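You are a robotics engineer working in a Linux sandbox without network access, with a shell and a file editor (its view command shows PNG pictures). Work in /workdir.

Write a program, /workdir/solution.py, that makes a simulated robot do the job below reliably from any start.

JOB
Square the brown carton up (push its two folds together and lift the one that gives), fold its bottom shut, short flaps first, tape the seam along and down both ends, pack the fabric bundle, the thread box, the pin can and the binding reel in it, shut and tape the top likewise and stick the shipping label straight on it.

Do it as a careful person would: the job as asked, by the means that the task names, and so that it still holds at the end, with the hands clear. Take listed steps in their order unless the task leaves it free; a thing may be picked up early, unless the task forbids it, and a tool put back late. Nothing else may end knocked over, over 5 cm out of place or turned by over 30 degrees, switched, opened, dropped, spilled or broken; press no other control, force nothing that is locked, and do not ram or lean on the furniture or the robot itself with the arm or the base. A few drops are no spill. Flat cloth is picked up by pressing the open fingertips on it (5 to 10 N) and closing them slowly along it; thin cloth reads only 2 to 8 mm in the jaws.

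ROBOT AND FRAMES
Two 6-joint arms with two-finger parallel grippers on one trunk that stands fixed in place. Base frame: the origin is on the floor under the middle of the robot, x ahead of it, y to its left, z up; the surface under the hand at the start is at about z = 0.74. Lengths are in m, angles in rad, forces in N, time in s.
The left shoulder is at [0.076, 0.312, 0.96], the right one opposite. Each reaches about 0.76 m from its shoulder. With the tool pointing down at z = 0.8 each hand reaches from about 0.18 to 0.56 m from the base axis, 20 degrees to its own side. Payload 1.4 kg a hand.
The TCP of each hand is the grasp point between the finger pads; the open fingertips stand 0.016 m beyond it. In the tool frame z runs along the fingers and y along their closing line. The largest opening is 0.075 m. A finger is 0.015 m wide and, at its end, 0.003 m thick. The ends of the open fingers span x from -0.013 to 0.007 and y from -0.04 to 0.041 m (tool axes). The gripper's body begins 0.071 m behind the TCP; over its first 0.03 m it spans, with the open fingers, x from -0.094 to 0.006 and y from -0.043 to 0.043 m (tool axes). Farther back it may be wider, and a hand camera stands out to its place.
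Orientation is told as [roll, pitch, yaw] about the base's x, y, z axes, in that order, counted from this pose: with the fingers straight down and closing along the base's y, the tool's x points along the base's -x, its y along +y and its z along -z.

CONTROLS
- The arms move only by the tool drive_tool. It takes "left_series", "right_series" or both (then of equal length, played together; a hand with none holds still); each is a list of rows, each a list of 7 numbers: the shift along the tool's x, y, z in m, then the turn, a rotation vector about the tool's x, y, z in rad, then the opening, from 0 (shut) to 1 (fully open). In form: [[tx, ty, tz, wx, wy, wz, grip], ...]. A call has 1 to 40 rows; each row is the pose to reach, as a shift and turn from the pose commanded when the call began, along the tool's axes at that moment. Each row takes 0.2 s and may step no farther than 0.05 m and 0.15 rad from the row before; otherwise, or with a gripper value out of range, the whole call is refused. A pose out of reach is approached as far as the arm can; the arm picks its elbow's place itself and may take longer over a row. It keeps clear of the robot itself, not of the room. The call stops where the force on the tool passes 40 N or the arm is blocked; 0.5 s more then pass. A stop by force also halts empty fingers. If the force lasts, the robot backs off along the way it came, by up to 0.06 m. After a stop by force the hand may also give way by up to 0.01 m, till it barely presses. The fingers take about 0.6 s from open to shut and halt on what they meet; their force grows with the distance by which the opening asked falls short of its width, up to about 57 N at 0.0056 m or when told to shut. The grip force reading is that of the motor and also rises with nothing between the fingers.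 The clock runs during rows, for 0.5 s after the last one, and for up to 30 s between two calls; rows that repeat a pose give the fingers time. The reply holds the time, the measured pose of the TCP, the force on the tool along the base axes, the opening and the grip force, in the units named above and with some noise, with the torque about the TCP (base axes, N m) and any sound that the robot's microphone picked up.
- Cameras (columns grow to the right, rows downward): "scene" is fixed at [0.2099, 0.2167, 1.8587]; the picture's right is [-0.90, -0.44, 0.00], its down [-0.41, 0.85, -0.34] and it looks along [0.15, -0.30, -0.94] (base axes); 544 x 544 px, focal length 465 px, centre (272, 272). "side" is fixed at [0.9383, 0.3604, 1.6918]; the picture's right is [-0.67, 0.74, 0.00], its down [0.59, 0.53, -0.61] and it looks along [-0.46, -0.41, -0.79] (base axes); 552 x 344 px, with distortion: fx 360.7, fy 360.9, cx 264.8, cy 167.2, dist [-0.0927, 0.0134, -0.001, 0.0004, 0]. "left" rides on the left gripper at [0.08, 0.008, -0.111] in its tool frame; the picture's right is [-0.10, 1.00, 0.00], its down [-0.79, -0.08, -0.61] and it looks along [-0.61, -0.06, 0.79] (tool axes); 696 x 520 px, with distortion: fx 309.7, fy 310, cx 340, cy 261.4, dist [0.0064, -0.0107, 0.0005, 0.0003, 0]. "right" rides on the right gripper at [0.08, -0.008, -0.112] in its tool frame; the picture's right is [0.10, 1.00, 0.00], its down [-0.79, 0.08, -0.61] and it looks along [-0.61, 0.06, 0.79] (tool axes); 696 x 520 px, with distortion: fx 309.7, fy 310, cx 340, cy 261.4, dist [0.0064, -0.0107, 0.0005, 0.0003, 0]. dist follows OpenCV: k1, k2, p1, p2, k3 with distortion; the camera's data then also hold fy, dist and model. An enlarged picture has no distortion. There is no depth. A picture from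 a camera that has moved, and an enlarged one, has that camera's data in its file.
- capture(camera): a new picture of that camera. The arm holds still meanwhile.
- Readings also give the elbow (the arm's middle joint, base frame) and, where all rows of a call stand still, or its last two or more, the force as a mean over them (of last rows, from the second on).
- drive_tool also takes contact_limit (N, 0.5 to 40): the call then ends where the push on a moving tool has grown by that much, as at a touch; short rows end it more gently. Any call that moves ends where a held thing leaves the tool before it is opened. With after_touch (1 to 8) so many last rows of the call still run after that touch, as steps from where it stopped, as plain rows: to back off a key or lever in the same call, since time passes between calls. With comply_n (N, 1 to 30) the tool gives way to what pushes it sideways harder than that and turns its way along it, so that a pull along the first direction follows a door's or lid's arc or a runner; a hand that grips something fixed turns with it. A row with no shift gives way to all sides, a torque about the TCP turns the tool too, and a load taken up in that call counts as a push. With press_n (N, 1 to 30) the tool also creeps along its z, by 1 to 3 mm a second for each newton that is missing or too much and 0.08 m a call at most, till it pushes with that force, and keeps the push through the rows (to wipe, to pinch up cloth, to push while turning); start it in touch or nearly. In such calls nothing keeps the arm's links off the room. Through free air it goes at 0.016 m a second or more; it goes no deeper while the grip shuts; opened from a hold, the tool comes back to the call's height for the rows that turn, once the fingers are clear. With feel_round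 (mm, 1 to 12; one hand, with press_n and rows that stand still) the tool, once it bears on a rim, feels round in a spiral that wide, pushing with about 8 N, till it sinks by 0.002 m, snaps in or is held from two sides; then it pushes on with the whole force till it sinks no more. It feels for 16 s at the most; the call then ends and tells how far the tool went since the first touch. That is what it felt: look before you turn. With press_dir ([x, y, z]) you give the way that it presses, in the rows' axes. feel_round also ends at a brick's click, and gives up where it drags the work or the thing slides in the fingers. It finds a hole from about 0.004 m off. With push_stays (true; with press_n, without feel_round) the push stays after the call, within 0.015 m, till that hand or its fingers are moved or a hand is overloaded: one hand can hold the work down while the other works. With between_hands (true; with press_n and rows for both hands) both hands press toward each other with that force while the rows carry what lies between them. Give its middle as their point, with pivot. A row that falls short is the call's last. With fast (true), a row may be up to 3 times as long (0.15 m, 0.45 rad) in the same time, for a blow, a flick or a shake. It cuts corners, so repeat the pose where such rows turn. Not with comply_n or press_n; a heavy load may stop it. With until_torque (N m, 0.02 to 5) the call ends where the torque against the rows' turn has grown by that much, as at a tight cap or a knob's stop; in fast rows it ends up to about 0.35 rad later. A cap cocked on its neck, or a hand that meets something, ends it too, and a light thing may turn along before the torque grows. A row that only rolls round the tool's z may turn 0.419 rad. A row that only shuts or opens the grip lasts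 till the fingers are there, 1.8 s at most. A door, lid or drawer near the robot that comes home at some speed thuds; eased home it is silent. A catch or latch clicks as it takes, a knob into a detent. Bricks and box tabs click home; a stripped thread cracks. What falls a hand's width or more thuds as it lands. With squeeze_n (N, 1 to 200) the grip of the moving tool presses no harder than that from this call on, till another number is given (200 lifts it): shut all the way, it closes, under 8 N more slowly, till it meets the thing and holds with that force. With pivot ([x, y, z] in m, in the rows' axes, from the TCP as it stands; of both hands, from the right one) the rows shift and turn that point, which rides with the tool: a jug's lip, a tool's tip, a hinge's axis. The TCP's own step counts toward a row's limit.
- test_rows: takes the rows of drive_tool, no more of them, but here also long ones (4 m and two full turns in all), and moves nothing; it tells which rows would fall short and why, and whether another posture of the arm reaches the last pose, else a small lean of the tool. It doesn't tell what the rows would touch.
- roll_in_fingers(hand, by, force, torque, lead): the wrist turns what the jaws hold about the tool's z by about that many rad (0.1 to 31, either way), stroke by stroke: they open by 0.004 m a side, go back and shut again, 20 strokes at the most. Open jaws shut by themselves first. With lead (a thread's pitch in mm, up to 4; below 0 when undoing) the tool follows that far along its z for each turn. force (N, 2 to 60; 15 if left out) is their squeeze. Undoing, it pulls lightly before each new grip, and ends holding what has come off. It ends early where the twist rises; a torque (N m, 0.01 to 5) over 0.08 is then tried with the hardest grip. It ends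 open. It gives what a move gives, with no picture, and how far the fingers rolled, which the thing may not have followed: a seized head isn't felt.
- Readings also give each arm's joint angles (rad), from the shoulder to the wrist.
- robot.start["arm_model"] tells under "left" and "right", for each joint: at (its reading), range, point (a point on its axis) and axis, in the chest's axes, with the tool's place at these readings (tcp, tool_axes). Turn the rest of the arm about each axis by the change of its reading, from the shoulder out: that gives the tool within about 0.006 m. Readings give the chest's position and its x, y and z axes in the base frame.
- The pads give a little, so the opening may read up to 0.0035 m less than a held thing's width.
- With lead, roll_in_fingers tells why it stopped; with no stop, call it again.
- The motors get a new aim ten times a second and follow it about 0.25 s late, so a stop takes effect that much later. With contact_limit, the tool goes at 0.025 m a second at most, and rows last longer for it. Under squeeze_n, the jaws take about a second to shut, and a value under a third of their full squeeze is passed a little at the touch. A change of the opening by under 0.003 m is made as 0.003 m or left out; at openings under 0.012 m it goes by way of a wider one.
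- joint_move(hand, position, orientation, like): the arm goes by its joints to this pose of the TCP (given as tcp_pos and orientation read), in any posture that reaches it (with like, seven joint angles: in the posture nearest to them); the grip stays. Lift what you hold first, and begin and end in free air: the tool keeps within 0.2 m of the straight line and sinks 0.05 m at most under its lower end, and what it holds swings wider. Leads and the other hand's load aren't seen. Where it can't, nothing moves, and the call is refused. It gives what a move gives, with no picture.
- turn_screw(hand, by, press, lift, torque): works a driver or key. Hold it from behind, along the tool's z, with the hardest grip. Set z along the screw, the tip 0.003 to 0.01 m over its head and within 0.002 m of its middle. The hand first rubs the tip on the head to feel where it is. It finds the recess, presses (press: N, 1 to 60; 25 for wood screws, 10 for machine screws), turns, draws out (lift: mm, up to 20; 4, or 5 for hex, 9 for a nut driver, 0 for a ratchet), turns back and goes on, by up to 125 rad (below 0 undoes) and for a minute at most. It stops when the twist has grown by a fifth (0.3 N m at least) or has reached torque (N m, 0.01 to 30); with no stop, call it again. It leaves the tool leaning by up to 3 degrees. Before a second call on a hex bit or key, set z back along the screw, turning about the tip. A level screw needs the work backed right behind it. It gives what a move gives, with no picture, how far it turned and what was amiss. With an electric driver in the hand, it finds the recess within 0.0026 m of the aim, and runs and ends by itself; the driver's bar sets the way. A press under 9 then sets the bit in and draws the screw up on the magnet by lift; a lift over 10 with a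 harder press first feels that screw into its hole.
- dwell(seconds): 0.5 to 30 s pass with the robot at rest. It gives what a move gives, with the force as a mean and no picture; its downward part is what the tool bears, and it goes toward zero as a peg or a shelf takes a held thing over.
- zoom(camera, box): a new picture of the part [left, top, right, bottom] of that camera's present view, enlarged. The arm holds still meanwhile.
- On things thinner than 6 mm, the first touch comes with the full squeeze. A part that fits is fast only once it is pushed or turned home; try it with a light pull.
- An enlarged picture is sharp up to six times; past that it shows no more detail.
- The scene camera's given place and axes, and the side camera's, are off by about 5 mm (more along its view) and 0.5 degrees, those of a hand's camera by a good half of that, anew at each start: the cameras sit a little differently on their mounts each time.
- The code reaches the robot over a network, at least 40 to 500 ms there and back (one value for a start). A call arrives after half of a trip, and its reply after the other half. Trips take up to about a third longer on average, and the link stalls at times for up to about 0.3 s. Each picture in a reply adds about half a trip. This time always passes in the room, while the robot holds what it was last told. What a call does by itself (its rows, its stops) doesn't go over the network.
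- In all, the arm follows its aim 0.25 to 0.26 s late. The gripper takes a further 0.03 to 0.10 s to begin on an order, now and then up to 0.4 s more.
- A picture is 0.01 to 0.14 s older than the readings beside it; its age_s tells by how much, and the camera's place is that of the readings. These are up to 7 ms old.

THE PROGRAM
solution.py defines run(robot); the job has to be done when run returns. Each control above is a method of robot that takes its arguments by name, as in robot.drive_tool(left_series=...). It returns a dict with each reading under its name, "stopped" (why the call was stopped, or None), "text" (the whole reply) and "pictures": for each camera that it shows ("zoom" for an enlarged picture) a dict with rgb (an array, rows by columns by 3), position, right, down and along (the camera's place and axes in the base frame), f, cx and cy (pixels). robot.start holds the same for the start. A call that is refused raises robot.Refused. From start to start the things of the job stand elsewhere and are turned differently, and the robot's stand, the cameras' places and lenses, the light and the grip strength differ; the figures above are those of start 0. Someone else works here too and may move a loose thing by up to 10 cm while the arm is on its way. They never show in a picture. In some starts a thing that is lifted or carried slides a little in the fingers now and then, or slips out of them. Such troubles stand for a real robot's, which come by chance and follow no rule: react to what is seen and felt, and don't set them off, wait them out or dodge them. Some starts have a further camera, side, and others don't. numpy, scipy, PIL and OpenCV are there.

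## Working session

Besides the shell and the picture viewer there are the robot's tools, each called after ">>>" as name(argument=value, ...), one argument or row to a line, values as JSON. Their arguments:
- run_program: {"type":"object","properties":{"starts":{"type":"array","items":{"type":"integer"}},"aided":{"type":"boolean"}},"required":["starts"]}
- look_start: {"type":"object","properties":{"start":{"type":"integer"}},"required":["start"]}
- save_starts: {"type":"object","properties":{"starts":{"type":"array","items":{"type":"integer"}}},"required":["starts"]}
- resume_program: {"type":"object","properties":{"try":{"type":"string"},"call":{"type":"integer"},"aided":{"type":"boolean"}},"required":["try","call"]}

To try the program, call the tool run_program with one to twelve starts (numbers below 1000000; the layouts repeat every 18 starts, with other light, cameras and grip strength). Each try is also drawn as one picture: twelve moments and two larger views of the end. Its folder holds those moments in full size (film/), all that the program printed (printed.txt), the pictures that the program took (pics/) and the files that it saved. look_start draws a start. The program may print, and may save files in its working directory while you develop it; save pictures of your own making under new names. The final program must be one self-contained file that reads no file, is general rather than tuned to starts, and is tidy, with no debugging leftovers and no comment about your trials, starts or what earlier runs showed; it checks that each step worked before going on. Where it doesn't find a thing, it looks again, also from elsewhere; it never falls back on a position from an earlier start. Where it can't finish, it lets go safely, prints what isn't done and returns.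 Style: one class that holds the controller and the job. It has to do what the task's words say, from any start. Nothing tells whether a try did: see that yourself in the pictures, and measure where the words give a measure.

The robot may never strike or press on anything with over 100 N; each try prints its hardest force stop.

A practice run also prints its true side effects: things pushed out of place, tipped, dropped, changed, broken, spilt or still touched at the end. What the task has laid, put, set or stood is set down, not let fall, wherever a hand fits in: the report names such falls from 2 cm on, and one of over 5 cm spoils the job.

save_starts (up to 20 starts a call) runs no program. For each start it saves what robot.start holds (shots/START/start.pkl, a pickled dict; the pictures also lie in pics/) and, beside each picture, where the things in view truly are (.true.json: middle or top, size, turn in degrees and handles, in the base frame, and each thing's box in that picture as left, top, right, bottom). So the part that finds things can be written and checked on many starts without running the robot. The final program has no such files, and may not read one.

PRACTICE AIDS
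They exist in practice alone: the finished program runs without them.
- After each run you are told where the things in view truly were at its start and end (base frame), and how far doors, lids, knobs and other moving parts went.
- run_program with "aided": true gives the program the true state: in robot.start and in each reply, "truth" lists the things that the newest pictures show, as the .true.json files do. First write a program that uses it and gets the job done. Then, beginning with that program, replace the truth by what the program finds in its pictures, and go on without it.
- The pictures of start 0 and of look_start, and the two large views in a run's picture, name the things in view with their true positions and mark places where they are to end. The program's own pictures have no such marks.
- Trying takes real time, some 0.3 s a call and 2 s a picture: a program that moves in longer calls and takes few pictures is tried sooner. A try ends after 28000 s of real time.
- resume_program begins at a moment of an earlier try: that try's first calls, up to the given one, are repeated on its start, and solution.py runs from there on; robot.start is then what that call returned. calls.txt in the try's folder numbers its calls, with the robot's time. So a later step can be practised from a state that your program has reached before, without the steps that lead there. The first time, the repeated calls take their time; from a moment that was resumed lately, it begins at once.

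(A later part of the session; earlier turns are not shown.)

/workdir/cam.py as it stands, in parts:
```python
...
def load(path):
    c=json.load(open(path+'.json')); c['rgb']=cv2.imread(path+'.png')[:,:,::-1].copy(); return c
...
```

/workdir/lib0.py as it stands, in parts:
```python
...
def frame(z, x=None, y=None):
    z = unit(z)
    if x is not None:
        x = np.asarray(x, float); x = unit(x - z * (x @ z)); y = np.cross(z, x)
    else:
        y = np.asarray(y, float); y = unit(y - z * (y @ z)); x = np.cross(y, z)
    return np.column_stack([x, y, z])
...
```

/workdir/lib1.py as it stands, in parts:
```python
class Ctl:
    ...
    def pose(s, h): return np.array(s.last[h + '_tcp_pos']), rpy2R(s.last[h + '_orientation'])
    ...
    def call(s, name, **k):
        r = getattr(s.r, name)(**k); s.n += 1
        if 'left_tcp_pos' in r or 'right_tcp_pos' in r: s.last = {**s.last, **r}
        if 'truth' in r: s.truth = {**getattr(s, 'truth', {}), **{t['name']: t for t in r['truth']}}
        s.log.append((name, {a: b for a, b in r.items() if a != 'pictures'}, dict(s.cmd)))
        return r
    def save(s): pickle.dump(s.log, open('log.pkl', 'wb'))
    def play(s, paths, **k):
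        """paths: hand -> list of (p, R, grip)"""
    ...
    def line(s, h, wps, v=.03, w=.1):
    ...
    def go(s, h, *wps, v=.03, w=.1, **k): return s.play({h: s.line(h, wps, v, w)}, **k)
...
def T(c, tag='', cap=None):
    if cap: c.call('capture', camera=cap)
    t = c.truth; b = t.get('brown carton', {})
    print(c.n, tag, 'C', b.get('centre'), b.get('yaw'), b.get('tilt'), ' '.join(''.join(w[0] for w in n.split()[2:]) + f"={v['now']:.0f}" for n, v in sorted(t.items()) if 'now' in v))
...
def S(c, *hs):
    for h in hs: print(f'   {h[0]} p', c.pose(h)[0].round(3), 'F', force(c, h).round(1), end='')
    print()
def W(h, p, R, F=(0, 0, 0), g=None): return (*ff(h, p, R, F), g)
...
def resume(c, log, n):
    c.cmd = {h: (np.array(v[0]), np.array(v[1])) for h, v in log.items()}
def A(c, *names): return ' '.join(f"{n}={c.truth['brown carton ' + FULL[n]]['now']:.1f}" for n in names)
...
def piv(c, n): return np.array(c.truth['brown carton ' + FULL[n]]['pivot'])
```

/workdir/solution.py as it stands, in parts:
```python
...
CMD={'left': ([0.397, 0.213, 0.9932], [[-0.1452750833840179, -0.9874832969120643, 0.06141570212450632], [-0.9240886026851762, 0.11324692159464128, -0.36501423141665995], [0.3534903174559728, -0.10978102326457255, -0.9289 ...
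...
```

```bash
cd /workdir && cat lib0.py lib1.py mk.py lg.py e6.py e7.py
```

```text
import numpy as np, pickle
from scipy.spatial.transform import Rotation as Rot
np.set_printoptions(precision=4, suppress=True, linewidth=170)
X, Y, Z = np.eye(3)
DOWN = np.diag([-1., 1., -1.])
SIDE = {'left': 1., 'right': -1.}
LIM = np.array([[-2.58, 3.0], [-1.535, 2.059], [0.035, 3.054], [-1.535, 1.535], [0.035, 3.106], [-2.059, 2.059]])
def unit(v):
    v = np.asarray(v, float); return v / np.linalg.norm(v)
def rot(axis, ang): return Rot.from_rotvec(unit(axis) * ang).as_matrix()
def rv(R): return Rot.from_matrix(R).as_rotvec()
def frame(z, x=None, y=None):
    z = unit(z)
    if x is not None:
        x = np.asarray(x, float); x = unit(x - z * (x @ z)); y = np.cross(z, x)
    else:
        y = np.asarray(y, float); y = unit(y - z * (y @ z)); x = np.cross(y, z)
    return np.column_stack([x, y, z])
def rpy2R(o): return Rot.from_euler('xyz', o).as_matrix() @ DOWN
def R2rpy(R): return Rot.from_matrix(R @ DOWN.T).as_euler('xyz')
L1, L2, A2, L3, LT, OT = 0.264, np.hypot(.245, .06), np.arctan2(.06, .245), 0.074, 0.1663, 0.044
R0 = np.array([[0, 0, 1.], [0, 1, 0], [-1, 0, 0]])
def fk(hand, q, full=False):
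    s = SIDE[hand]
    Rb = rot(Z, -s * q[0])
    sh = np.array([.06, .3 * s, .96]) + Rb @ [.02, 0, 0]
    el = sh + Rb @ rot(Y, q[1]) @ [0, 0, L1]
    a = q[1] + q[2] - np.pi / 2
    w4 = el + Rb @ rot(Y, a) @ [.245, 0, .06]
    R4 = Rb @ rot(Y, a + q[3])
    w = w4 + R4 @ [L3, 0, 0]
    R = R4 @ rot(Z, s * (q[4] - np.pi / 2)) @ rot(X, -s * q[5]) @ R0
    p = w + R @ [OT, 0, LT]
    return (p, R, [sh, el, w4, w]) if full else (p, R)
def ik(hand, p, R):
    """joint angles and the smallest margin (rad) to a limit; negative = out of reach"""
    s = SIDE[hand]
    w = p - R @ [OT, 0, LT]
    d = w - [.06, .3 * s, .96]
    yaw = np.arctan2(d[1], d[0])
    Rb = rot(Z, yaw)
    z = Rb.T @ R[:, 2]
    b = np.arcsin(np.clip(z[1], -1, 1))
    pitch = np.arctan2(-z[2], z[0])
    if pitch < -2.0: pitch += 2 * np.pi
    M = (Rb @ rot(Y, pitch) @ rot(Z, b)).T @ R @ R0.T
    roll = np.arctan2(M[2, 1], M[1, 1])
    r = np.hypot(d[0], d[1]) - .02 - L3 * np.cos(pitch); h = d[2] + L3 * np.sin(pitch)
    D = np.hypot(r, h)
    c = (D * D - L1 * L1 - L2 * L2) / (2 * L1 * L2)
    e = np.arccos(np.clip(c, -1, 1))
    q2 = np.arctan2(r, h) - np.arctan2(L2 * np.sin(e), L1 + L2 * np.cos(e))
    q3 = e + A2
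    q = np.array([-s * yaw, q2, q3, pitch - (q2 + q3 - np.pi / 2), s * b + np.pi / 2, -s * roll])
    m = min((q - LIM[:, 0]).min(), (LIM[:, 1] - q).min(), (L1 + L2 - D) * 10)
    return q, m
def jac(hand, q):
    p, R = fk(hand, q); J = np.zeros((6, 6))
    for i in range(6):
        d = np.zeros(6); d[i] = 1e-5; p1, R1 = fk(hand, q + d)
        J[:3, i] = (p1 - p) / 1e-5; J[3:, i] = rv(R1 @ R.T) / 1e-5
    return J
class Ctl:
    def __init__(s, robot):
        s.r = robot; s.last = robot.start; s.n = 0; s.log = []
        s.cmd = {h: s.pose(h) for h in SIDE}
        s.grip = {h: min(1., s.last[h + '_opening'] / .0749) for h in SIDE}
    def pose(s, h): return np.array(s.last[h + '_tcp_pos']), rpy2R(s.last[h + '_orientation'])
    def q(s, h): return np.array(s.last[h + '_joint angles'])[[0, 1, 3, 4, 5, 6]]
    def call(s, name, **k):
        r = getattr(s.r, name)(**k); s.n += 1
        if 'left_tcp_pos' in r or 'right_tcp_pos' in r: s.last = {**s.last, **r}
        if 'truth' in r: s.truth = {**getattr(s, 'truth', {}), **{t['name']: t for t in r['truth']}}
        s.log.append((name, {a: b for a, b in r.items() if a != 'pictures'}, dict(s.cmd)))
        return r
    def save(s): pickle.dump(s.log, open('log.pkl', 'wb'))
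    def play(s, paths, **k):
        """paths: hand -> list of (p, R, grip)"""
        n = max(len(v) for v in paths.values())
        paths = {h: v + [v[-1]] * (n - len(v)) for h, v in paths.items()}
        for i in range(0, n, 40):
            a = {}
            for h, v in paths.items():
                p0, R0_ = s.cmd[h]
                a[h + '_series'] = [[*map(float, R0_.T @ (p - p0)), *map(float, rv(R0_.T @ R)), float(g)] for p, R, g in v[i:i + 40]]
            for h, v in paths.items():
                p, R, g = v[min(i + 39, n - 1)]; s.cmd[h] = (p, R); s.grip[h] = g
            r = s.call('drive_tool', **a, **k)
            if r['stopped']:
                print('   STOPPED', s.n, r['stopped'])
                for h in paths: s.cmd[h] = s.pose(h)
                break
        return r
    def line(s, h, wps, v=.03, w=.1):
        p0, R0_ = s.cmd[h]; g0 = s.grip[h]; out = []
        for wp in wps:
            p, R, g = (list(wp) + [None, None])[:3]
            p = p0 if p is None else np.asarray(p, float); R = R0_ if R is None else R; g = g0 if g is None else g
            d = rv(R @ R0_.T); n = max(1, int(np.ceil(max(np.linalg.norm(p - p0) / v, np.linalg.norm(d) / w))))
            for i in range(1, n + 1):
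                out.append((p0 + (p - p0) * i / n, Rot.from_rotvec(d * i / n).as_matrix() @ R0_, g0 + (g - g0) * i / n))
            p0, R0_, g0 = p, R, g
        m = min(ik(h, p, R)[1] for p, R, g in out)
        if m < 0: print('   WARN unreachable', h, round(m, 3))
        return out
    def jline(s, h, wps, v=.04, w=.12):
        q0 = ik(h, *s.cmd[h])[0]; g0 = s.grip[h]; out = []
        for wp in wps:
            p, R, g = (list(wp) + [None])[:3]; g = g0 if g is None else g
            q, m = ik(h, np.asarray(p, float), R)
            if m < 0: print('   WARN unreachable', h, round(m, 3), q)
            q = np.clip(q, LIM[:, 0], LIM[:, 1])
            T = [fk(h, q0 + (q - q0) * t) for t in np.linspace(0, 1, 21)]
            n = max(1, int(np.ceil(20 * max(max(np.linalg.norm(a[0] - b[0]) / v, np.linalg.norm(rv(a[1] @ b[1].T)) / w) for a, b in zip(T, T[1:])))))
            out += [(*fk(h, q0 + (q - q0) * i / n), g0 + (g - g0) * i / n) for i in range(1, n + 1)]
            q0, g0 = q, g
        return out
    def go(s, h, *wps, v=.03, w=.1, **k): return s.play({h: s.line(h, wps, v, w)}, **k)
    def jgo(s, h, *wps, **k): return s.play({h: s.jline(h, wps)}, **k)
    def st(s, h, tag=''):
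        p, R = s.pose(h); c = s.cmd[h]
        print(f"{s.n} {tag} {h[0]} p {p} err {(p - c[0]) * 1000} rerr {np.degrees(rv(R @ c[1].T)).round(1)} F {s.last[h + '_ft_force']} op {s.last[h + '_opening']} gf {s.last[h + '_grasp_force']}")
CAM_P = {'left': np.array([.08, .008, -.111]), 'right': np.array([.08, -.008, -.112])}
CAM_Z = {'left': unit([-.61, -.06, .79]), 'right': unit([-.61, .06, .79])}
def view(h, target, dist, R):
    """TCP place so that the hand camera looks at target from dist"""
    return np.asarray(target) - R @ (CAM_P[h] + CAM_Z[h] * dist)
def T(c, tag='', cap=None):
    if cap: c.call('capture', camera=cap)
    t = c.truth; b = t.get('brown carton', {})
    print(c.n, tag, 'C', b.get('centre'), b.get('yaw'), b.get('tilt'), ' '.join(''.join(w[0] for w in n.split()[2:]) + f"={v['now']:.0f}" for n, v in sorted(t.items()) if 'now' in v))
KQ = np.array([80, 80, 80, 10, 10, 10.]); FR = np.array([.005, .018, .018, .015, .007, .008])
def ff(h, p, R, F):
    q, m = ik(h, np.asarray(p, float), R)
    qc = q + jac(h, q)[:3].T @ np.asarray(F, float) / KQ
    if m < 0 or (qc < LIM[:, 0]).any() or (qc > LIM[:, 1]).any() or qc[2] < A2: print('   WARN ff', h, q, qc)
    return fk(h, qc)
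def force(c, h):
    """force that the tool exerts"""
    q = c.q(h); e = ik(h, *c.cmd[h])[0] - q
    w = 1 / (FR * KQ)
    return np.linalg.lstsq(jac(h, q)[:3].T * w[:, None], e * KQ * w, rcond=None)[0]
def S(c, *hs):
    for h in hs: print(f'   {h[0]} p', c.pose(h)[0].round(3), 'F', force(c, h).round(1), end='')
    print()
def W(h, p, R, F=(0, 0, 0), g=None): return (*ff(h, p, R, F), g)
def zoom_at(c, cam, P, half):
    if cam in SIDE:
        p, R = c.pose(cam); S0 = c.r.start['pictures'][cam] if 'pictures' in c.r.start and cam in c.r.start['pictures'] else None
        s = -SIDE[cam]
        A = np.array([unit([.10 * s, 1, 0]), unit([-.79, .08 * s, -.61]), CAM_Z[cam]]) @ R.T
        v = A @ (np.asarray(P) - p - R @ CAM_P[cam]); u = v[:2] / v[2] * 310 + [340, 261]; r = half / v[2] * 310; size = (696, 520)
    else:
        if cam not in c.__dict__.setdefault('fix', {}): c.fix[cam] = c.call('capture', camera=cam)['pictures'][cam]
        S0 = c.fix[cam]
        v = np.array([S0['right'], S0['down'], S0['along']]) @ (np.asarray(P) - S0['position']); u = v[:2] / v[2] * S0['f'] + [S0['cx'], S0['cy']]; r = half / v[2] * S0['f']; size = S0['rgb'].shape[1::-1]
    k = size[1] / size[0]
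    box = [max(0, u[0] - r), max(0, u[1] - r * k), min(size[0], u[0] + r), min(size[1], u[1] + r * k)]
    return c.call('zoom', camera=cam, box=[int(b) for b in box])
def resume(c, log, n):
    c.cmd = {h: (np.array(v[0]), np.array(v[1])) for h, v in log.items()}
def A(c, *names): return ' '.join(f"{n}={c.truth['brown carton ' + FULL[n]]['now']:.1f}" for n in names)
FULL = {a[0] + b[0] + 'f': f'{a} {b} flap' for a in ('left', 'right', 'front', 'back') for b in ('top', 'bottom')}
FULL.update({a[0] + 'w': a + ' wall' for a in ('left', 'right', 'back')})
def P(c, n): return np.array(c.truth['brown carton ' + FULL[n]]['centre'])
TR = np.array([0, 0, .016])
def tip(c, h): return c.pose(h)[0] + c.pose(h)[1] @ TR
def WT(h, p, R, F=(0, 0, 0), g=.02): return W(h, np.asarray(p) - R @ TR, R, F, g)
def now(c, n): return c.truth['brown carton ' + FULL[n]]['now']
def piv(c, n): return np.array(c.truth['brown carton ' + FULL[n]]['pivot'])
#!/usr/bin/env python3
"""mk.py exp.py [run call]: build solution.py; with run+call embeds the commanded poses at that call as CMD"""
import sys,pickle,glob
s=open('lib0.py').read()+open('lib1.py').read()
if len(sys.argv)>2:
    a=sys.argv[2].split('_'); d=glob.glob(f'runs/{int(a[0]):03d}_start'+(a[1] if len(a)>1 else '*'))[0]; log=pickle.load(open(d+'/log.pkl','rb')); n=int(sys.argv[3]); e=log[n-1] if n>0 else log[-1]
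    s+='CMD='+repr({h:(v[0].tolist(),v[1].tolist()) for h,v in e[2].items()})+'\n'
    print(d,len(log),open(d+'/calls.txt').read().splitlines()[-1])
open('solution.py','w').write(s+open(sys.argv[1]).read())
#!/usr/bin/env python3
"""lg.py run[_start] from to [names]: log table"""
import sys,pickle,glob
exec(open('lib0.py').read()); exec(open('lib1.py').read())
a=sys.argv[1].split('_'); d=glob.glob(f'runs/{int(a[0]):03d}_start'+(a[1] if len(a)>1 else '*'))[0]
L=pickle.load(open(d+'/log.pkl','rb'))
for i in range(int(sys.argv[2]),min(len(L),int(sys.argv[3]))+1):
    n,r,cmd=L[i-1]; t={x['name']:x for x in r.get('truth',[])}; s=f'{i} {n[:5]}'
    for h in SIDE:
        if h+'_tcp_pos' in r: s+=f" {h[0]}tip {(np.array(r[h+'_tcp_pos'])+rpy2R(r[h+'_orientation'])@[0,0,.016]).round(3)} e{((np.array(r[h+'_tcp_pos'])-cmd[h][0])*1000).round().astype(int)}"
    for k in sys.argv[4:]:
        x=t.get('brown carton'+(' '+FULL[k] if k!='c' else ''))
        if x: s+=f" {k} {x['centre']} {x.get('now',(x.get('yaw'),x.get('tilt')))}"
    print(s)
def run(robot):
    c = Ctl(robot); c.call('capture',camera='scene')
    t=c.truth['brown carton']; x=t['centre'][0]-.004; yl=t['centre'][1]+.102; yr=yl-.36
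    G=.5 if x>.48 else .02
    def RS(t,k=.25): return frame([0.0,-np.sin(np.radians(t)),-np.cos(np.radians(t))], x=[-k,-1,0])
    def RN(t): return frame([0.1,np.sin(np.radians(t)),-np.cos(np.radians(t))], x=[-1,0,0])
    TIP=np.array([.007,0,.016]); TR=np.array([0,0,.016])
    def tip(h): return c.pose(h)[0]+c.pose(h)[1]@(TIP if h=='left' else TR)
    def WL(p,R,F=(0,0,0)): return W('left',p-R@TIP,R,F,G)
    def WR(p,R,F=(0,0,0),g=.02): return W('right',p-R@TR,R,F,g)
    RL=RS(11.3,0); RR=RN(0)
    c.play({'right': c.jline('right', [WR([x,yr-.013,.85],RR), WR([x,yr-.013,.76],RR)]), 'left': c.jline('left', [WL([x-.05,yl+.004,.88],RL), WL([x-.02,yl+.004,.76],RL)])})
    c.play({'right': c.line('right', [WR([x,yr-.013,.729],RR)],v=.01), 'left': c.line('left', [WL([x,yl+.004,.728],RL)],v=.01)})
    pl=tip('left'); pr=tip('right'); print(pl,pr); L=.355
    def both(h,f):
        p=np.array([x,pr[1]+np.sqrt(L**2-h*h),pl[2]+h+.001]); d=unit([0,pr[1]-p[1],-h])*f
        c.play({'left': c.line('left', [WL(p,RL,d)],v=.008), 'right': c.line('right', [WR(pr,RR,[0,-d[1],-8])],v=.008)})
        a=c.truth['brown carton left wall']['now']; print(f"f{f} h{h}: a {a} tipL {tip('left').round(4)} tipR {tip('right').round(4)} C {c.truth['brown carton']['centre']} {c.truth['brown carton']['tilt']}")
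        return a
    for h,f in ((0,1),(0,8),(.03,10),(.06,15),(.09,20),(.12,20),(.15,22),(.18,26)):
        if both(h,f)>10: break
    S(c,'left','right')
    c.save()
def run(robot):
    c = Ctl(robot); resume(c,CMD,0); c.grip={'left':.5,'right':.02}; c.call('capture',camera='scene')
    hp=piv(c,'lbf'); corner=hp+[-.075,.078,0]
    R=frame([np.cos(.66),-.05,-np.sin(.66)],x=[0,0,-1])
    c.jgo('left',(view('left',corner,.19,R),R,1)); zoom_at(c,'left',corner,.04); zoom_at(c,'left',corner+[0,-.078,-.1],.2)
    R=frame([.35,-.25,-1],x=[-1,.5,0]); p=hp+[-.058,.02,0]
    c.jgo('left',WT('left',p+[-.04,.03,.05],R),WT('left',p+[0,0,.03],R))
    for f in (0,2,4,6,8):
        a=np.radians(now(c,'lbf'))
        if a>.5: break
        c.go('left',WT('left',hp+[-.058*np.cos(a),.02,-.058*np.sin(a)],R,[0,0,-f]),v=.01); print(f,A(c,'lbf','fbf','bbf','lw'),tip(c,'left').round(3),end=''); S(c,'left')
    c.go('left',WT('left',p+[0,0,.03],R)); print(A(c,'lbf'))
    c.save()
```

View /workdir/start0/pics/000_scene.png

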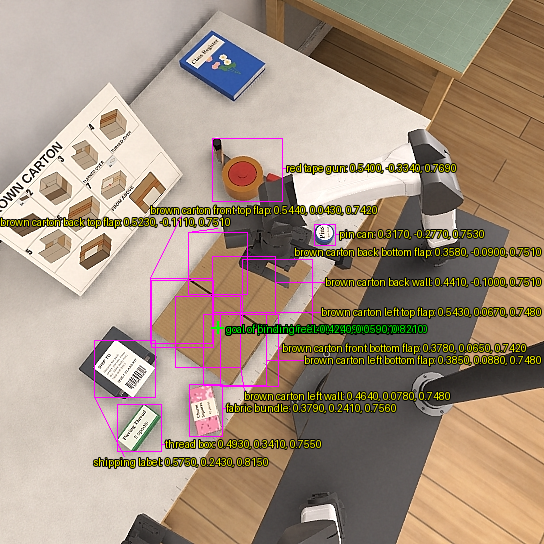

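```bash
cd /workdir && ls runs | tail -8; ls runs/028_start5 runs/028_start5/film runs/028_start5/pics; ls shots/5 shots/5/pics; cat shots/5/pics/000_scene.true.json | python3 -c "
import json,sys
d=json.load(sys.stdin)
for t in (d if isinstance(d,list) else d.get('things',d)): print(t)
"
```

```text
022_start5
023_start5
024_start5
024_start9
025_start5
026_start5
027_start5
028_start5
runs/028_start5:
calls.txt
film
film.png
log.pkl
pics
printed.txt
solution.py

runs/028_start5/film:
00_24s.png
01_29s.png
02_29s.png
03_35s.png
04_35s.png
05_36s.png
06_36s.png
07_44s.png
08_44s.png
09_49s.png
10_49s.png
11_50s.png

runs/028_start5/pics:
031_scene.json
031_scene.png
033_zoom.json
033_zoom.png
034_zoom.json
034_zoom.png
shots/5:
pics
start.pkl

shots/5/pics:
000_left.json
000_left.png
000_left.true.json
000_right.json
000_right.png
000_right.true.json
000_scene.json
000_scene.png
000_scene.true.json
000_side.json
000_side.png
000_side.true.json
{'name': 'brown carton', 'centre': [0.499, 0.164, 0.742], 'size': [0.203, 0.087, 0.004], 'yaw': -90.0, 'tilt': 0, 'foot_top_z': [0.74, 0.743]}
{'name': 'fabric bundle', 'centre': [0.415, 0.359, 0.756], 'size': [0.104, 0.053, 0.033], 'yaw': 75.0, 'tilt': 0, 'foot_top_z': [0.74, 0.773], 'box': [154, 372, 202, 409]}
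{'name': 'brown carton inside', 'top': [0.462, 0.164, 0.821], 'size': [0.191, 0.144], 'yaw': -90.0}
{'name': 'thread box', 'centre': [0.518, 0.42, 0.755], 'size': [0.09, 0.046, 0.03], 'yaw': -93.0, 'tilt': 0, 'foot_top_z': [0.74, 0.77], 'box': [112, 355, 155, 392]}
{'name': 'pin can', 'centre': [0.438, -0.167, 0.753], 'size': [0.052, 0.052, 0.026], 'yaw': -144.0, 'tilt': 0, 'foot_top_z': [0.74, 0.766], 'box': [323, 241, 344, 262]}
{'name': 'binding reel', 'centre': [0.44, -0.312, 0.757], 'size': [0.055, 0.054, 0.034], 'yaw': 58.0, 'tilt': 0, 'foot_top_z': [0.74, 0.774], 'box': [362, 205, 386, 229]}
{'name': 'shipping label', 'centre': [0.635, 0.4, 0.815], 'size': [0.076, 0.114, 0.0], 'yaw': -76.0, 'tilt': 0, 'foot_top_z': [0.814, 0.816], 'box': [76, 303, 132, 357]}
```

```bash
cd /workdir && sed -n '/^def run/,$p' runs/025_start5/solution.py; cat runs/025_start5/printed.txt; python3 lg.py 25 1 7 c lw; python3 - <<'E'
import pickle
L=pickle.load(open('runs/025_start5/log.pkl','rb'))
for t in L[5][1]['truth']: print(t)
E
```

```text
def run(robot):
    c = Ctl(robot); resume(c,CMD,0); c.grip={'left':.5,'right':.02}; c.call('capture',camera='scene')
    x=.495; G=.02
    def RS(t,k=.25): return frame([0.0,-np.sin(np.radians(t)),-np.cos(np.radians(t))], x=[-k,-1,0])
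    def RN(t): return frame([0.1,np.sin(np.radians(t)),-np.cos(np.radians(t))], x=[-1,0,0])
    TIP=np.array([.007,0,.016]); TR=np.array([0,0,.016])
    def tip(h): return c.pose(h)[0]+c.pose(h)[1]@(TIP if h=='left' else TR)
    def WL(p,R,F=(0,0,0)): return W('left',p-R@TIP,R,F,.5)
    def WR(p,R,F=(0,0,0),g=.02): return W('right',p-R@TR,R,F,g)
    RL=RS(11.3,0); pr=np.array([.4997,-.1045,.7394])
    def arc(a,f,RL,RR):
        a=np.radians(a); p=np.array([x,pr[1]+.16+.203*np.cos(a),.742+.203*np.sin(a)]); d=unit(pr-p)*f
        c.play({'left': c.line('left', [WL(p,RL,d)],v=.008,w=.06), 'right': c.line('right', [WR(pr,RR,[0,-d[1],-6])],v=.008,w=.06)})
        print(A(c,'lw'),tip('left').round(3),end=''); S(c,'left','right')
    R2=frame([0.1,-0.4,-1], x=[-.1,-1,0])
    arc(40,8,RL,RN(10)); arc(60,6,R2,RN(35)); arc(75,5,R2,RN(50)); arc(90,4,R2,RN(56)); arc(105,3,R2,RN(56))
    for a in (90,75,60,45): arc(a,0,R2,RN(56))
    c.go('left',(c.pose('left')[0]+[0,.06,0],)); 
    for i in range(3): c.call('dwell',seconds=3); print(A(c,'lw'),end=' ')
    T(c)
    c.save()
lw=38.4 [0.491 0.22  0.864]   l p [0.491 0.23  0.878] F [ 0.2 -9.1 -3.8]   r p [ 0.497 -0.105  0.755] F [ 0.5  7.3 -1.8]
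lw=58.9 [0.49  0.165 0.916]   l p [0.49  0.177 0.928] F [ 1.4 -7.8 -6.4]   r p [ 0.499 -0.11   0.752] F [-1.   2.7 -2.1]
lw=77.6 [0.494 0.107 0.943]   l p [0.494 0.119 0.955] F [ 0.5 -4.1 -5.4]   r p [ 0.502 -0.113  0.75 ] F [-0.8  1.2 -2.6]
lw=94.1 [0.492 0.05  0.951]   l p [0.491 0.062 0.963] F [ 0.  -1.4 -4.2]   r p [ 0.503 -0.114  0.749] F [-0.9  0.1 -3. ]
lw=108.9 [ 0.491 -0.001  0.945]   l p [0.491 0.012 0.956] F [ 0.9 -1.7 -5.4]   r p [ 0.503 -0.116  0.749] F [-1.1 -0.5 -3.6]
lw=95.1 [0.499 0.05  0.952]   l p [0.499 0.063 0.964] F [-0.3  0.8 -0.8]   r p [ 0.504 -0.117  0.748] F [-1.1 -1.2 -3.9]
lw=78.6 [0.501 0.106 0.944]   l p [0.501 0.118 0.956] F [-0.1 -0.2 -1.6]   r p [ 0.504 -0.117  0.748] F [-1.1 -1.2 -3.9]
lw=61.7 [0.498 0.158 0.92 ]   l p [0.498 0.17  0.933] F [-0.4 -0.2  0. ]   r p [ 0.504 -0.117  0.748] F [-1.1 -1.2 -3.9]
lw=47.4 [0.496 0.199 0.889]   l p [0.496 0.212 0.902] F [ 0.1 -0.   0.8]   r p [ 0.504 -0.117  0.749] F [-1.1 -1.2 -3.9]
lw=39.5 lw=39.5 lw=39.5 14  C [0.504, 0.161, 0.742] -91.0 0 bbf=-0 bw=140 lbf=0 ltf=0 lw=40 rbf=1 rtf=0 rw=40
1 captu c [0.495, 0.156, 0.781] (-89.0, 23) lw [0.495, 0.171, 0.828] 25.0
2 drive ltip [0.491 0.227 0.862] e[ 3 40 -7] rtip [ 0.499 -0.102  0.739] e[  7 -32  10] c [0.495, 0.145, 0.801] (-89.0, 36) lw [0.495, 0.149, 0.868] 38.4
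3 drive ltip [0.49  0.171 0.913] e[ 3 23  5] rtip [ 0.501 -0.101  0.739] e[14 -7 15] c [0.497, 0.114, 0.829] (-85.0, 56) lw [0.491, 0.091, 0.92] 58.9
4 drive ltip [0.495 0.113 0.94 ] e[ 6  9 14] rtip [ 0.503 -0.101  0.74 ] e[16  1 22] c [0.5, 0.084, 0.842] (-84.0, 74) lw [0.496, 0.032, 0.946] 77.6
5 drive ltip [0.493 0.056 0.948] e[ 2  0 17] rtip [ 0.505 -0.102  0.74 ] e[16  4 26] c [0.499, 0.055, 0.846] (23.0, 91) lw [0.494, -0.027, 0.954] 94.1
6 drive ltip [0.492 0.006 0.942] e[ 1 -2 18] rtip [ 0.505 -0.103  0.74 ] e[16  6 27] c [0.499, 0.029, 0.843] (81.0, 106) lw [0.493, -0.078, 0.947] 108.9
7 drive ltip [0.501 0.056 0.949] e[ 4 -5  6] rtip [ 0.506 -0.104  0.739] e[15 10 29] c [0.502, 0.054, 0.845] (76.0, 92) lw [0.5, -0.029, 0.953] 95.1
{'name': 'brown carton', 'centre': [0.499, 0.029, 0.843], 'size': [0.203, 0.087, 0.004], 'yaw': 81.0, 'tilt': 106, 'foot_top_z': [0.743, 0.943]}
{'name': 'fabric bundle', 'centre': [0.415, 0.359, 0.756], 'size': [0.104, 0.053, 0.033], 'yaw': 75.0, 'tilt': 0, 'foot_top_z': [0.74, 0.773]}
{'name': 'brown carton inside', 'top': [0.461, -0.047, 0.82], 'size': [0.191, 0.144], 'yaw': 81.0}
{'name': 'thread box', 'centre': [0.518, 0.42, 0.755], 'size': [0.09, 0.046, 0.03], 'yaw': -93.0, 'tilt': 0, 'foot_top_z': [0.74, 0.77]}
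{'name': 'pin can', 'centre': [0.438, -0.167, 0.753], 'size': [0.052, 0.052, 0.026], 'yaw': -144.0, 'tilt': 0, 'foot_top_z': [0.74, 0.766]}
{'name': 'binding reel', 'centre': [0.44, -0.312, 0.757], 'size': [0.055, 0.054, 0.034], 'yaw': 58.0, 'tilt': 0, 'foot_top_z': [0.74, 0.774]}
{'name': 'shipping label', 'centre': [0.635, 0.4, 0.815], 'size': [0.076, 0.114, 0.0], 'yaw': -76.0, 'tilt': 0, 'foot_top_z': [0.814, 0.816]}
{'name': 'brown carton left wall', 'centre': [0.493, -0.078, 0.947], 'moves': 'turns', 'axis': [-1.0, 0.02, -0.04], 'pivot': [0.491, -0.156, 0.949], 'now': 108.9, 'shut_open': [90.0, 0.0]}
{'name': 'brown carton right wall', 'centre': [0.502, -0.024, 0.748], 'moves': 'turns', 'axis': [-1.0, 0.02, -0.04], 'pivot': [0.503, 0.055, 0.745], 'now': 108.9, 'shut_open': [90.0, 0.0]}
{'name': 'brown carton back wall', 'centre': [0.496, -0.13, 0.851], 'moves': 'turns', 'axis': [-1.0, 0.02, -0.04], 'pivot': [0.5, -0.101, 0.754], 'now': 71.1, 'shut_open': [90.0, 0.0]}
{'name': 'brown carton left bottom flap', 'centre': [0.413, -0.077, 0.944], 'handles': [[0.382, -0.101, 0.944]], 'moves': 'turns', 'axis': [-0.02, -1.0, 0.06], 'pivot': [0.453, -0.077, 0.945], 'now': -0.0, 'shut_open': [90.0, 0.0]}
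{'name': 'brown carton right bottom flap', 'centre': [0.422, -0.022, 0.746], 'handles': [[0.391, 0.003, 0.745]], 'moves': 'turns', 'axis': [0.02, 1.0, -0.06], 'pivot': [0.462, -0.023, 0.746], 'now': 2.2, 'shut_open': [90.0, 0.0]}
{'name': 'brown carton left top flap', 'centre': [0.572, -0.079, 0.95], 'handles': [[0.603, -0.079, 0.951]], 'moves': 'turns', 'axis': [0.02, 1.0, -0.06], 'pivot': [0.532, -0.078, 0.948], 'now': -0.0, 'shut_open': [90.0, 0.0]}
{'name': 'brown carton right top flap', 'centre': [0.581, -0.025, 0.751], 'handles': [[0.612, -0.025, 0.752]], 'moves': 'turns', 'axis': [-0.02, -1.0, 0.06], 'pivot': [0.541, -0.024, 0.749], 'now': 0.0, 'shut_open': [90.0, 0.0]}
{'name': 'brown carton back bottom flap', 'centre': [0.413, -0.129, 0.848], 'handles': [[0.383, -0.12, 0.815]], 'moves': 'turns', 'axis': [0.04, 0.27, -0.96], 'pivot': [0.452, -0.13, 0.849], 'now': -0.0, 'shut_open': [90.0, 0.0]}
{'name': 'brown carton back top flap', 'centre': [0.579, -0.131, 0.855], 'handles': [[0.61, -0.132, 0.856]], 'moves': 'turns', 'axis': [-0.04, -0.27, 0.96], 'pivot': [0.539, -0.131, 0.853], 'now': -0.0, 'shut_open': [90.0, 0.0]}
```

View /workdir/runs/025_start5/film.png

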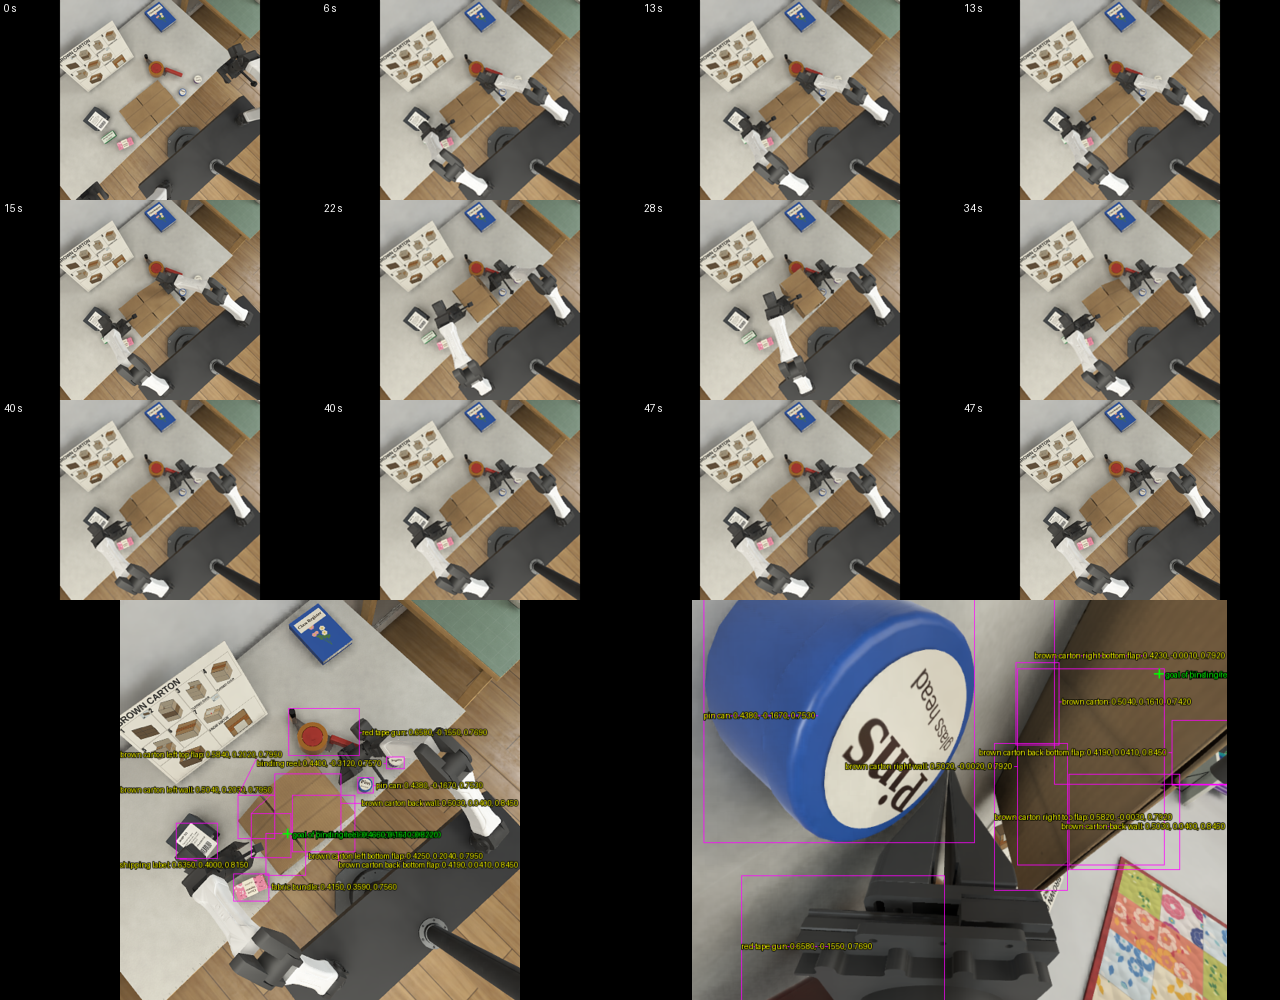

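```bash
cd /workdir && python3 - <<'E'
import pickle,glob
seen=set()
for f in sorted(glob.glob('runs/*/log.pkl')):
    for n,r,c in pickle.load(open(f,'rb')):
        for l in r.get('text','').splitlines():
            k=''.join(ch for ch in l if not ch.isdigit())[:40]
            if k not in seen and not any(l.startswith(p) for p in ('left_','right_','clock','chest','brown','fabric','thread','pin','bind','ship','red')):
                seen.add(k); print(f[5:15],l[:260])
E
python3 - <<'E'
import pickle
L=pickle.load(open('/workdir/runs/028_start5/log.pkl','rb'))
print(L[-1][1].keys())
E
```

```text
003_start9 right joints allow a turn about the tool's z of: [2.094, -2.094]
003_start9 taken
003_start9 left joints allow a turn about the tool's z of: [2.094, -2.094]
003_start9 6.80 times; it has an f, cx and cy of its own
004_start9 right hand out of reach, approached as far as the arm can: row 4 (row 4: joint 6 at its end (1 is at the shoulder); short by 0.007 m and 0.0 rad)
015_start9 left hand out of reach, approached as far as the arm can: row 6 (row 6: joint 6 at its end (1 is at the shoulder); short by 0.007 m and 0.052 rad)
019_start9 the left forearm leant on something, up to 14 N
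019_start9 stops so far: 1, the hardest at 40 N
019_start9 stopped in row 12 (right hand): the force on the tool passed its limit at 40 N (the readings are from after the stop) (hand on the other arm); the commanded pose is now the measured one
dict_keys(['stopped', 'text', 'clock', 'left_tcp_pos', 'left_orientation', 'left_ft_force', 'left_ft_torque', 'left_opening', 'left_grasp_force', 'left_joint angles', 'left_elbow', 'left hand out of reach, approached as far as the arm can', 'right_tcp_pos', 'right_orientation', 'right_ft_force', 'right_ft_torque', 'right_opening', 'right_grasp_force', 'right_joint angles', 'right_elbow', "left joints allow a turn about the tool's z of", 'chest position', 'chest axes', 'truth'])
```

```bash
cd /workdir && python3 - <<'E'
s=open('lib1.py').read()
s=s.replace("""        s.log.append((name,""","""        for l in r.get('text', '').splitlines():
            if any(w in l for w in ('out of reach', 'leant', 'sound', 'heard', 'left the')): print('   NOTE', s.n, l[:50], '..', l[-110:] if len(l) > 160 else l[50:])
        s.log.append((name,""")
open('lib1.py','w').write(s)
E
cat > e8.py <<'E'
def run(robot):
    c = Ctl(robot); resume(c,CMD,0); c.grip={'left':.5,'right':.02}; c.call('capture',camera='scene')
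    p,R=c.pose('right')
    c.go('right',(p+[0,-.02,.05],R),(p+[-.05,-.2,.15],R))
    x=.495; TIP=np.array([.007,0,.016])
    def tp(): return c.pose('left')[0]+c.pose('left')[1]@TIP
    def WL(p,R,F=(0,0,0)): return W('left',p-R@TIP,R,F,.5)
    R2=frame([0.1,-0.4,-1], x=[-.1,-1,0]); yb=.0555
    def arc(a,f,yb,fy=0):
        a=np.radians(a); p=np.array([x,yb+.203*np.cos(a),.742+.203*np.sin(a)]); d=np.array([0,fy,-f])
        c.play({'left': c.line('left', [WL(p,R2,d)],v=.008,w=.06)})
        print(A(c,'lw'),tp().round(3),piv(c,'rw'),end=''); S(c,'left')
    arc(120,3,yb); arc(125,3,yb+.08,1); yb=piv(c,'rw')[1]
    for a in (135,145,155): arc(a,3,yb)
    for a in (140,125,110,95,80,65): arc(a,0,yb)
    c.go('left',(c.pose('left')[0]+[0,.04,.04],)); T(c)
    c.save()
E
python3 mk.py e8.py 25 6
```

```text
runs/025_start5 14 22 47.0 s dwell
```

>>> resume_program(
  try="025_start5",
  call=14,
  aided=true,
)

```text
start 5: the program ran to its end; ended at 56 s after 14 calls; force stops 0; side effects: none; picture: runs/029_start5/film.png
truly, at the start (base frame, m): brown carton middle [0.499, 0.164, 0.742], turned -90.0 degrees; fabric bundle middle [0.415, 0.359, 0.756], turned 75.0 degrees; brown carton inside top [0.462, 0.164, 0.821], turned -90.0 degrees; thread box middle [0.518, 0.42, 0.755], turned -93.0 degrees; pin can middle [0.438, -0.167, 0.753], turned -144.0 degrees; binding reel middle [0.44, -0.312, 0.757], turned 58.0 degrees; shipping label middle [0.635, 0.4, 0.815], turned -76.0 degrees
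truly, at the end (base frame, m): brown carton middle [0.431, 0.025, 0.742], turned -77.0 degrees; fabric bundle middle [0.415, 0.359, 0.756], turned 75.0 degrees; brown carton inside top [0.394, 0.016, 0.822], turned -77.0 degrees; thread box middle [0.518, 0.42, 0.755], turned -93.0 degrees; pin can middle [0.444, -0.274, 0.753], turned -119.0 degrees; binding reel middle [0.442, -0.327, 0.757], turned 50.0 degrees; shipping label middle [0.635, 0.4, 0.815], turned -76.0 degrees; brown carton right bottom flap middle [0.388, -0.147, 0.797], turned to 1.1 degrees (shut 90.0, open 0.0); brown carton right wall middle [0.466, -0.131, 0.797], turned to 44.0 degrees (shut 90.0, open 0.0); brown carton back bottom flap middle [0.374, -0.103, 0.854], turned to -0.0 degrees (shut 90.0, open 0.0); brown carton left top flap middle [0.499, 0.087, 0.799], turned to 0.2 degrees (shut 90.0, open 0.0); brown carton back wall middle [0.455, -0.085, 0.854], turned to 136.0 degrees (shut 90.0, open 0.0); brown carton right top flap middle [0.543, -0.113, 0.796], turned to 0.1 degrees (shut 90.0, open 0.0); brown carton left wall middle [0.421, 0.07, 0.799], turned to 44.0 degrees (shut 90.0, open 0.0); brown carton back top flap middle [0.537, -0.067, 0.853], turned to 1.5 degrees (shut 90.0, open 0.0); brown carton front top flap middle [0.513, 0.043, 0.742], turned to -0.0 degrees (shut 90.0, open 0.0)
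truly, parts that move: brown carton left wall turns from 90 (shut) to 0 (open) degrees: 108.9 at the start, 44 to 108.9 on the way, 44 at the end; brown carton right wall turns from 90 (shut) to 0 (open) degrees: 108.9 at the start, 44 to 108.9 on the way, 44 at the end; brown carton back wall turns from 90 (shut) to 0 (open) degrees: 71.1 at the start, 71.1 to 136 on the way, 136 at the end; brown carton left bottom flap turns from 90 (shut) to 0 (open) degrees: -0 at the start, -0 to 0.2 on the way, 0.2 at the end; brown carton right bottom flap turns from 90 (shut) to 0 (open) degrees: 2.2 at the start, 1.1 to 2.2 on the way, 1.1 at the end; brown carton left top flap turns from 90 (shut) to 0 (open) degrees: -0 at the start, -0 to 0.2 on the way, 0.2 at the end; brown carton right top flap turns from 90 (shut) to 0 (open) degrees: 0 at the start, 0 to 0.1 on the way, 0.1 at the end; brown carton back bottom flap turns from 90 (shut) to 0 (open) degrees: -0 at the start, -0 to -0 on the way, -0 at the end
1 1.2954 0.2402 1.2816 1.3485 2.1911] [0.7091 1.3176 0.2529 1.3107 1.3689 2.1893]
   WARN unreachable left -0.13
   NOTE 5 left hand out of reach, approached as far as the a .. rm can: row 16 (row 16: joint 6 at its end (1 is at the shoulder); short by 0.01 m and 0.017 rad)
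lw=79.7 [ 0.48  -0.078  0.872] [ 0.456 -0.072  0.826]   l p [ 0.48  -0.066  0.885] F [ -4.  -14.9 -31.3]
   WARN ff left [0.7391 1.3508 0.2402 1.2198 1.3582 2.2202] [0.7391 1.3735 0.2531 1.2497 1.3779 2.2183]
   WARN unreachable left -0.159
   NOTE 6 left hand out of reach, approached as far as the a .. rm can: row 4 (row 4: joint 6 at its end (1 is at the shoulder); short by 0.009 m and 0.017 rad)
lw=69.8 [ 0.481 -0.089  0.861] [ 0.457 -0.103  0.864]   l p [ 0.481 -0.077  0.874] F [ -2.  -19.1 -36.4]
   WARN ff left [0.7614 1.4101 0.2402 1.1561 1.3655 2.2417] [0.7614 1.433  0.2533 1.1866 1.3846 2.2398]
   WARN unreachable left -0.181
   NOTE 7 left hand out of reach, approached as far as the a .. rm can: row 5 (row 5: joint 6 at its end (1 is at the shoulder); short by 0.009 m and 0.017 rad)
lw=67.1 [ 0.478 -0.095  0.838] [ 0.455 -0.108  0.844]   l p [ 0.478 -0.083  0.851] F [ -1.3 -21.8 -40.3]
   WARN ff left [0.7251 1.3226 0.2402 1.251  1.3536 2.2066] [0.7251 1.3226 0.2402 1.251  1.3536 2.2066]
   WARN unreachable left -0.177
lw=66.6 [ 0.488 -0.088  0.883] [ 0.454 -0.101  0.827]   l p [ 0.488 -0.076  0.895] F [  0.1 -21.5 -35.4]
   WARN ff left [0.6713 1.2449 0.2402 1.3403 1.3366 2.1542] [0.6713 1.2449 0.2402 1.3403 1.3366 2.1542]
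   WARN unreachable left -0.14
lw=66.1 [ 0.498 -0.059  0.92 ] [ 0.454 -0.101  0.827]   l p [ 0.498 -0.047  0.933] F [  1.7 -23.3 -35.4]
   WARN ff left [0.5998 1.0524 0.5057 1.2843 1.3149 2.084 ] [0.5998 1.0524 0.5057 1.2843 1.3149 2.084 ]
   WARN unreachable left -0.085
lw=66.0 [ 0.509 -0.018  0.949] [ 0.458 -0.08   0.775]   l p [ 0.509 -0.006  0.962] F [  7.7 -29.  -37.5]
   WARN unreachable left -0.013
lw=44.0 [0.515 0.03  0.968] [ 0.453 -0.075  0.744]   l p [0.515 0.042 0.98 ] F [ 13.2 -33.3 -40.3]
lw=44.0 [0.515 0.083 0.965] [ 0.453 -0.075  0.744]   l p [0.515 0.095 0.978] F [ 15.7 -34.8 -42.9]
lw=44.0 [0.516 0.134 0.951] [ 0.453 -0.075  0.744]   l p [0.516 0.146 0.963] F [ 18.1 -35.4 -44.9]
   NOTE 14 left hand out of reach, approached as far as the a .. rm can: row 3 (row 3: joint 4 at its end (1 is at the shoulder); short by 0.018 m and 0.0 rad)
14  C [0.431, 0.025, 0.742] -77.0 0 bbf=-0 btf=2 bw=136 fbf=1 ftf=-0 lbf=0 ltf=0 lw=44 rbf=1 rtf=0 rw=44
```

```bash
cd /workdir && head -c 1500 runs/029_start5/printed.txt; python3 lg.py 29 1 6 lw
```

```text
lw=89.9 [ 0.489 -0.034  0.902] [ 0.482 -0.034  0.748]   l p [ 0.489 -0.022  0.915] F [ 0.4 -1.6 -2.4]
lw=68.7 [0.489 0.031 0.882] [ 0.484 -0.036  0.743]   l p [0.489 0.042 0.895] F [-0.3  0.9  2.4]
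   WARN ff left [0.7091 1.2954 0.2402 1.2816 1.3485 2.1911] [0.7091 1.3176 0.2529 1.3107 1.3689 2.1893]
   WARN unreachable left -0.13
   NOTE 5 left hand out of reach, approached as far as the a .. rm can: row 16 (row 16: joint 6 at its end (1 is at the shoulder); short by 0.01 m and 0.017 rad)
lw=79.7 [ 0.48  -0.078  0.872] [ 0.456 -0.072  0.826]   l p [ 0.48  -0.066  0.885] F [ -4.  -14.9 -31.3]
   WARN ff left [0.7391 1.3508 0.2402 1.2198 1.3582 2.2202] [0.7391 1.3735 0.2531 1.2497 1.3779 2.2183]
   WARN unreachable left -0.159
   NOTE 6 left hand out of reach, approached as far as the a .. rm can: row 4 (row 4: joint 6 at its end (1 is at the shoulder); short by 0.009 m and 0.017 rad)
lw=69.8 [ 0.481 -0.089  0.861] [ 0.457 -0.103  0.864]   l p [ 0.481 -0.077  0.874] F [ -2.  -19.1 -36.4]
   WARN ff left [0.7614 1.4101 0.2402 1.1561 1.3655 2.2417] [0.7614 1.433  0.2533 1.1866 1.3846 2.2398]
   WARN unreachable left -0.181
   NOTE 7 left hand out of reach, approached as far as the a .. rm can: row 5 (row 5: joint 6 at its end (1 is at the shoulder); short by 0.009 m and 0.017 rad)
lw=67.1 [ 0.478 -0.095  0.838] [ 0.455 -0.108  0.844]   l p [ 0.478 -0.083  0.851] F [ -1.3 -21.8 -40.3]
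   WARN ff left [0.7251 1.3226 0.2402 1.251  1.3536 2.2066] [0.7251 1.3226 0.2402 1.251  1.3536 1 captu lw [0.493, -0.078, 0.947] 108.9
2 drive ltip [0.493 0.006 0.941] e[ 1 -2 17] rtip [ 0.457 -0.299  0.893] e[2 3 3] lw [0.49, -0.079, 0.942] 105.7
3 drive ltip [ 0.49  -0.027  0.9  ] e[-1  5  3] rtip [ 0.457 -0.299  0.893] e[2 3 4] lw [0.483, -0.117, 0.951] 89.9
4 drive ltip [0.49  0.037 0.88 ] e[-1  0 -8] rtip [ 0.457 -0.299  0.893] e[2 3 4] lw [0.484, -0.04, 0.935] 68.7
5 drive ltip [ 0.481 -0.071  0.87 ] e[ 6 79 15] rtip [ 0.457 -0.299  0.893] e[2 3 4] lw [0.484, -0.212, 0.974] 79.7
6 drive ltip [ 0.482 -0.082  0.859] e[12 85 31] rtip [ 0.457 -0.299  0.893] e[2 3 4] lw [0.495, -0.253, 0.978] 69.8
```

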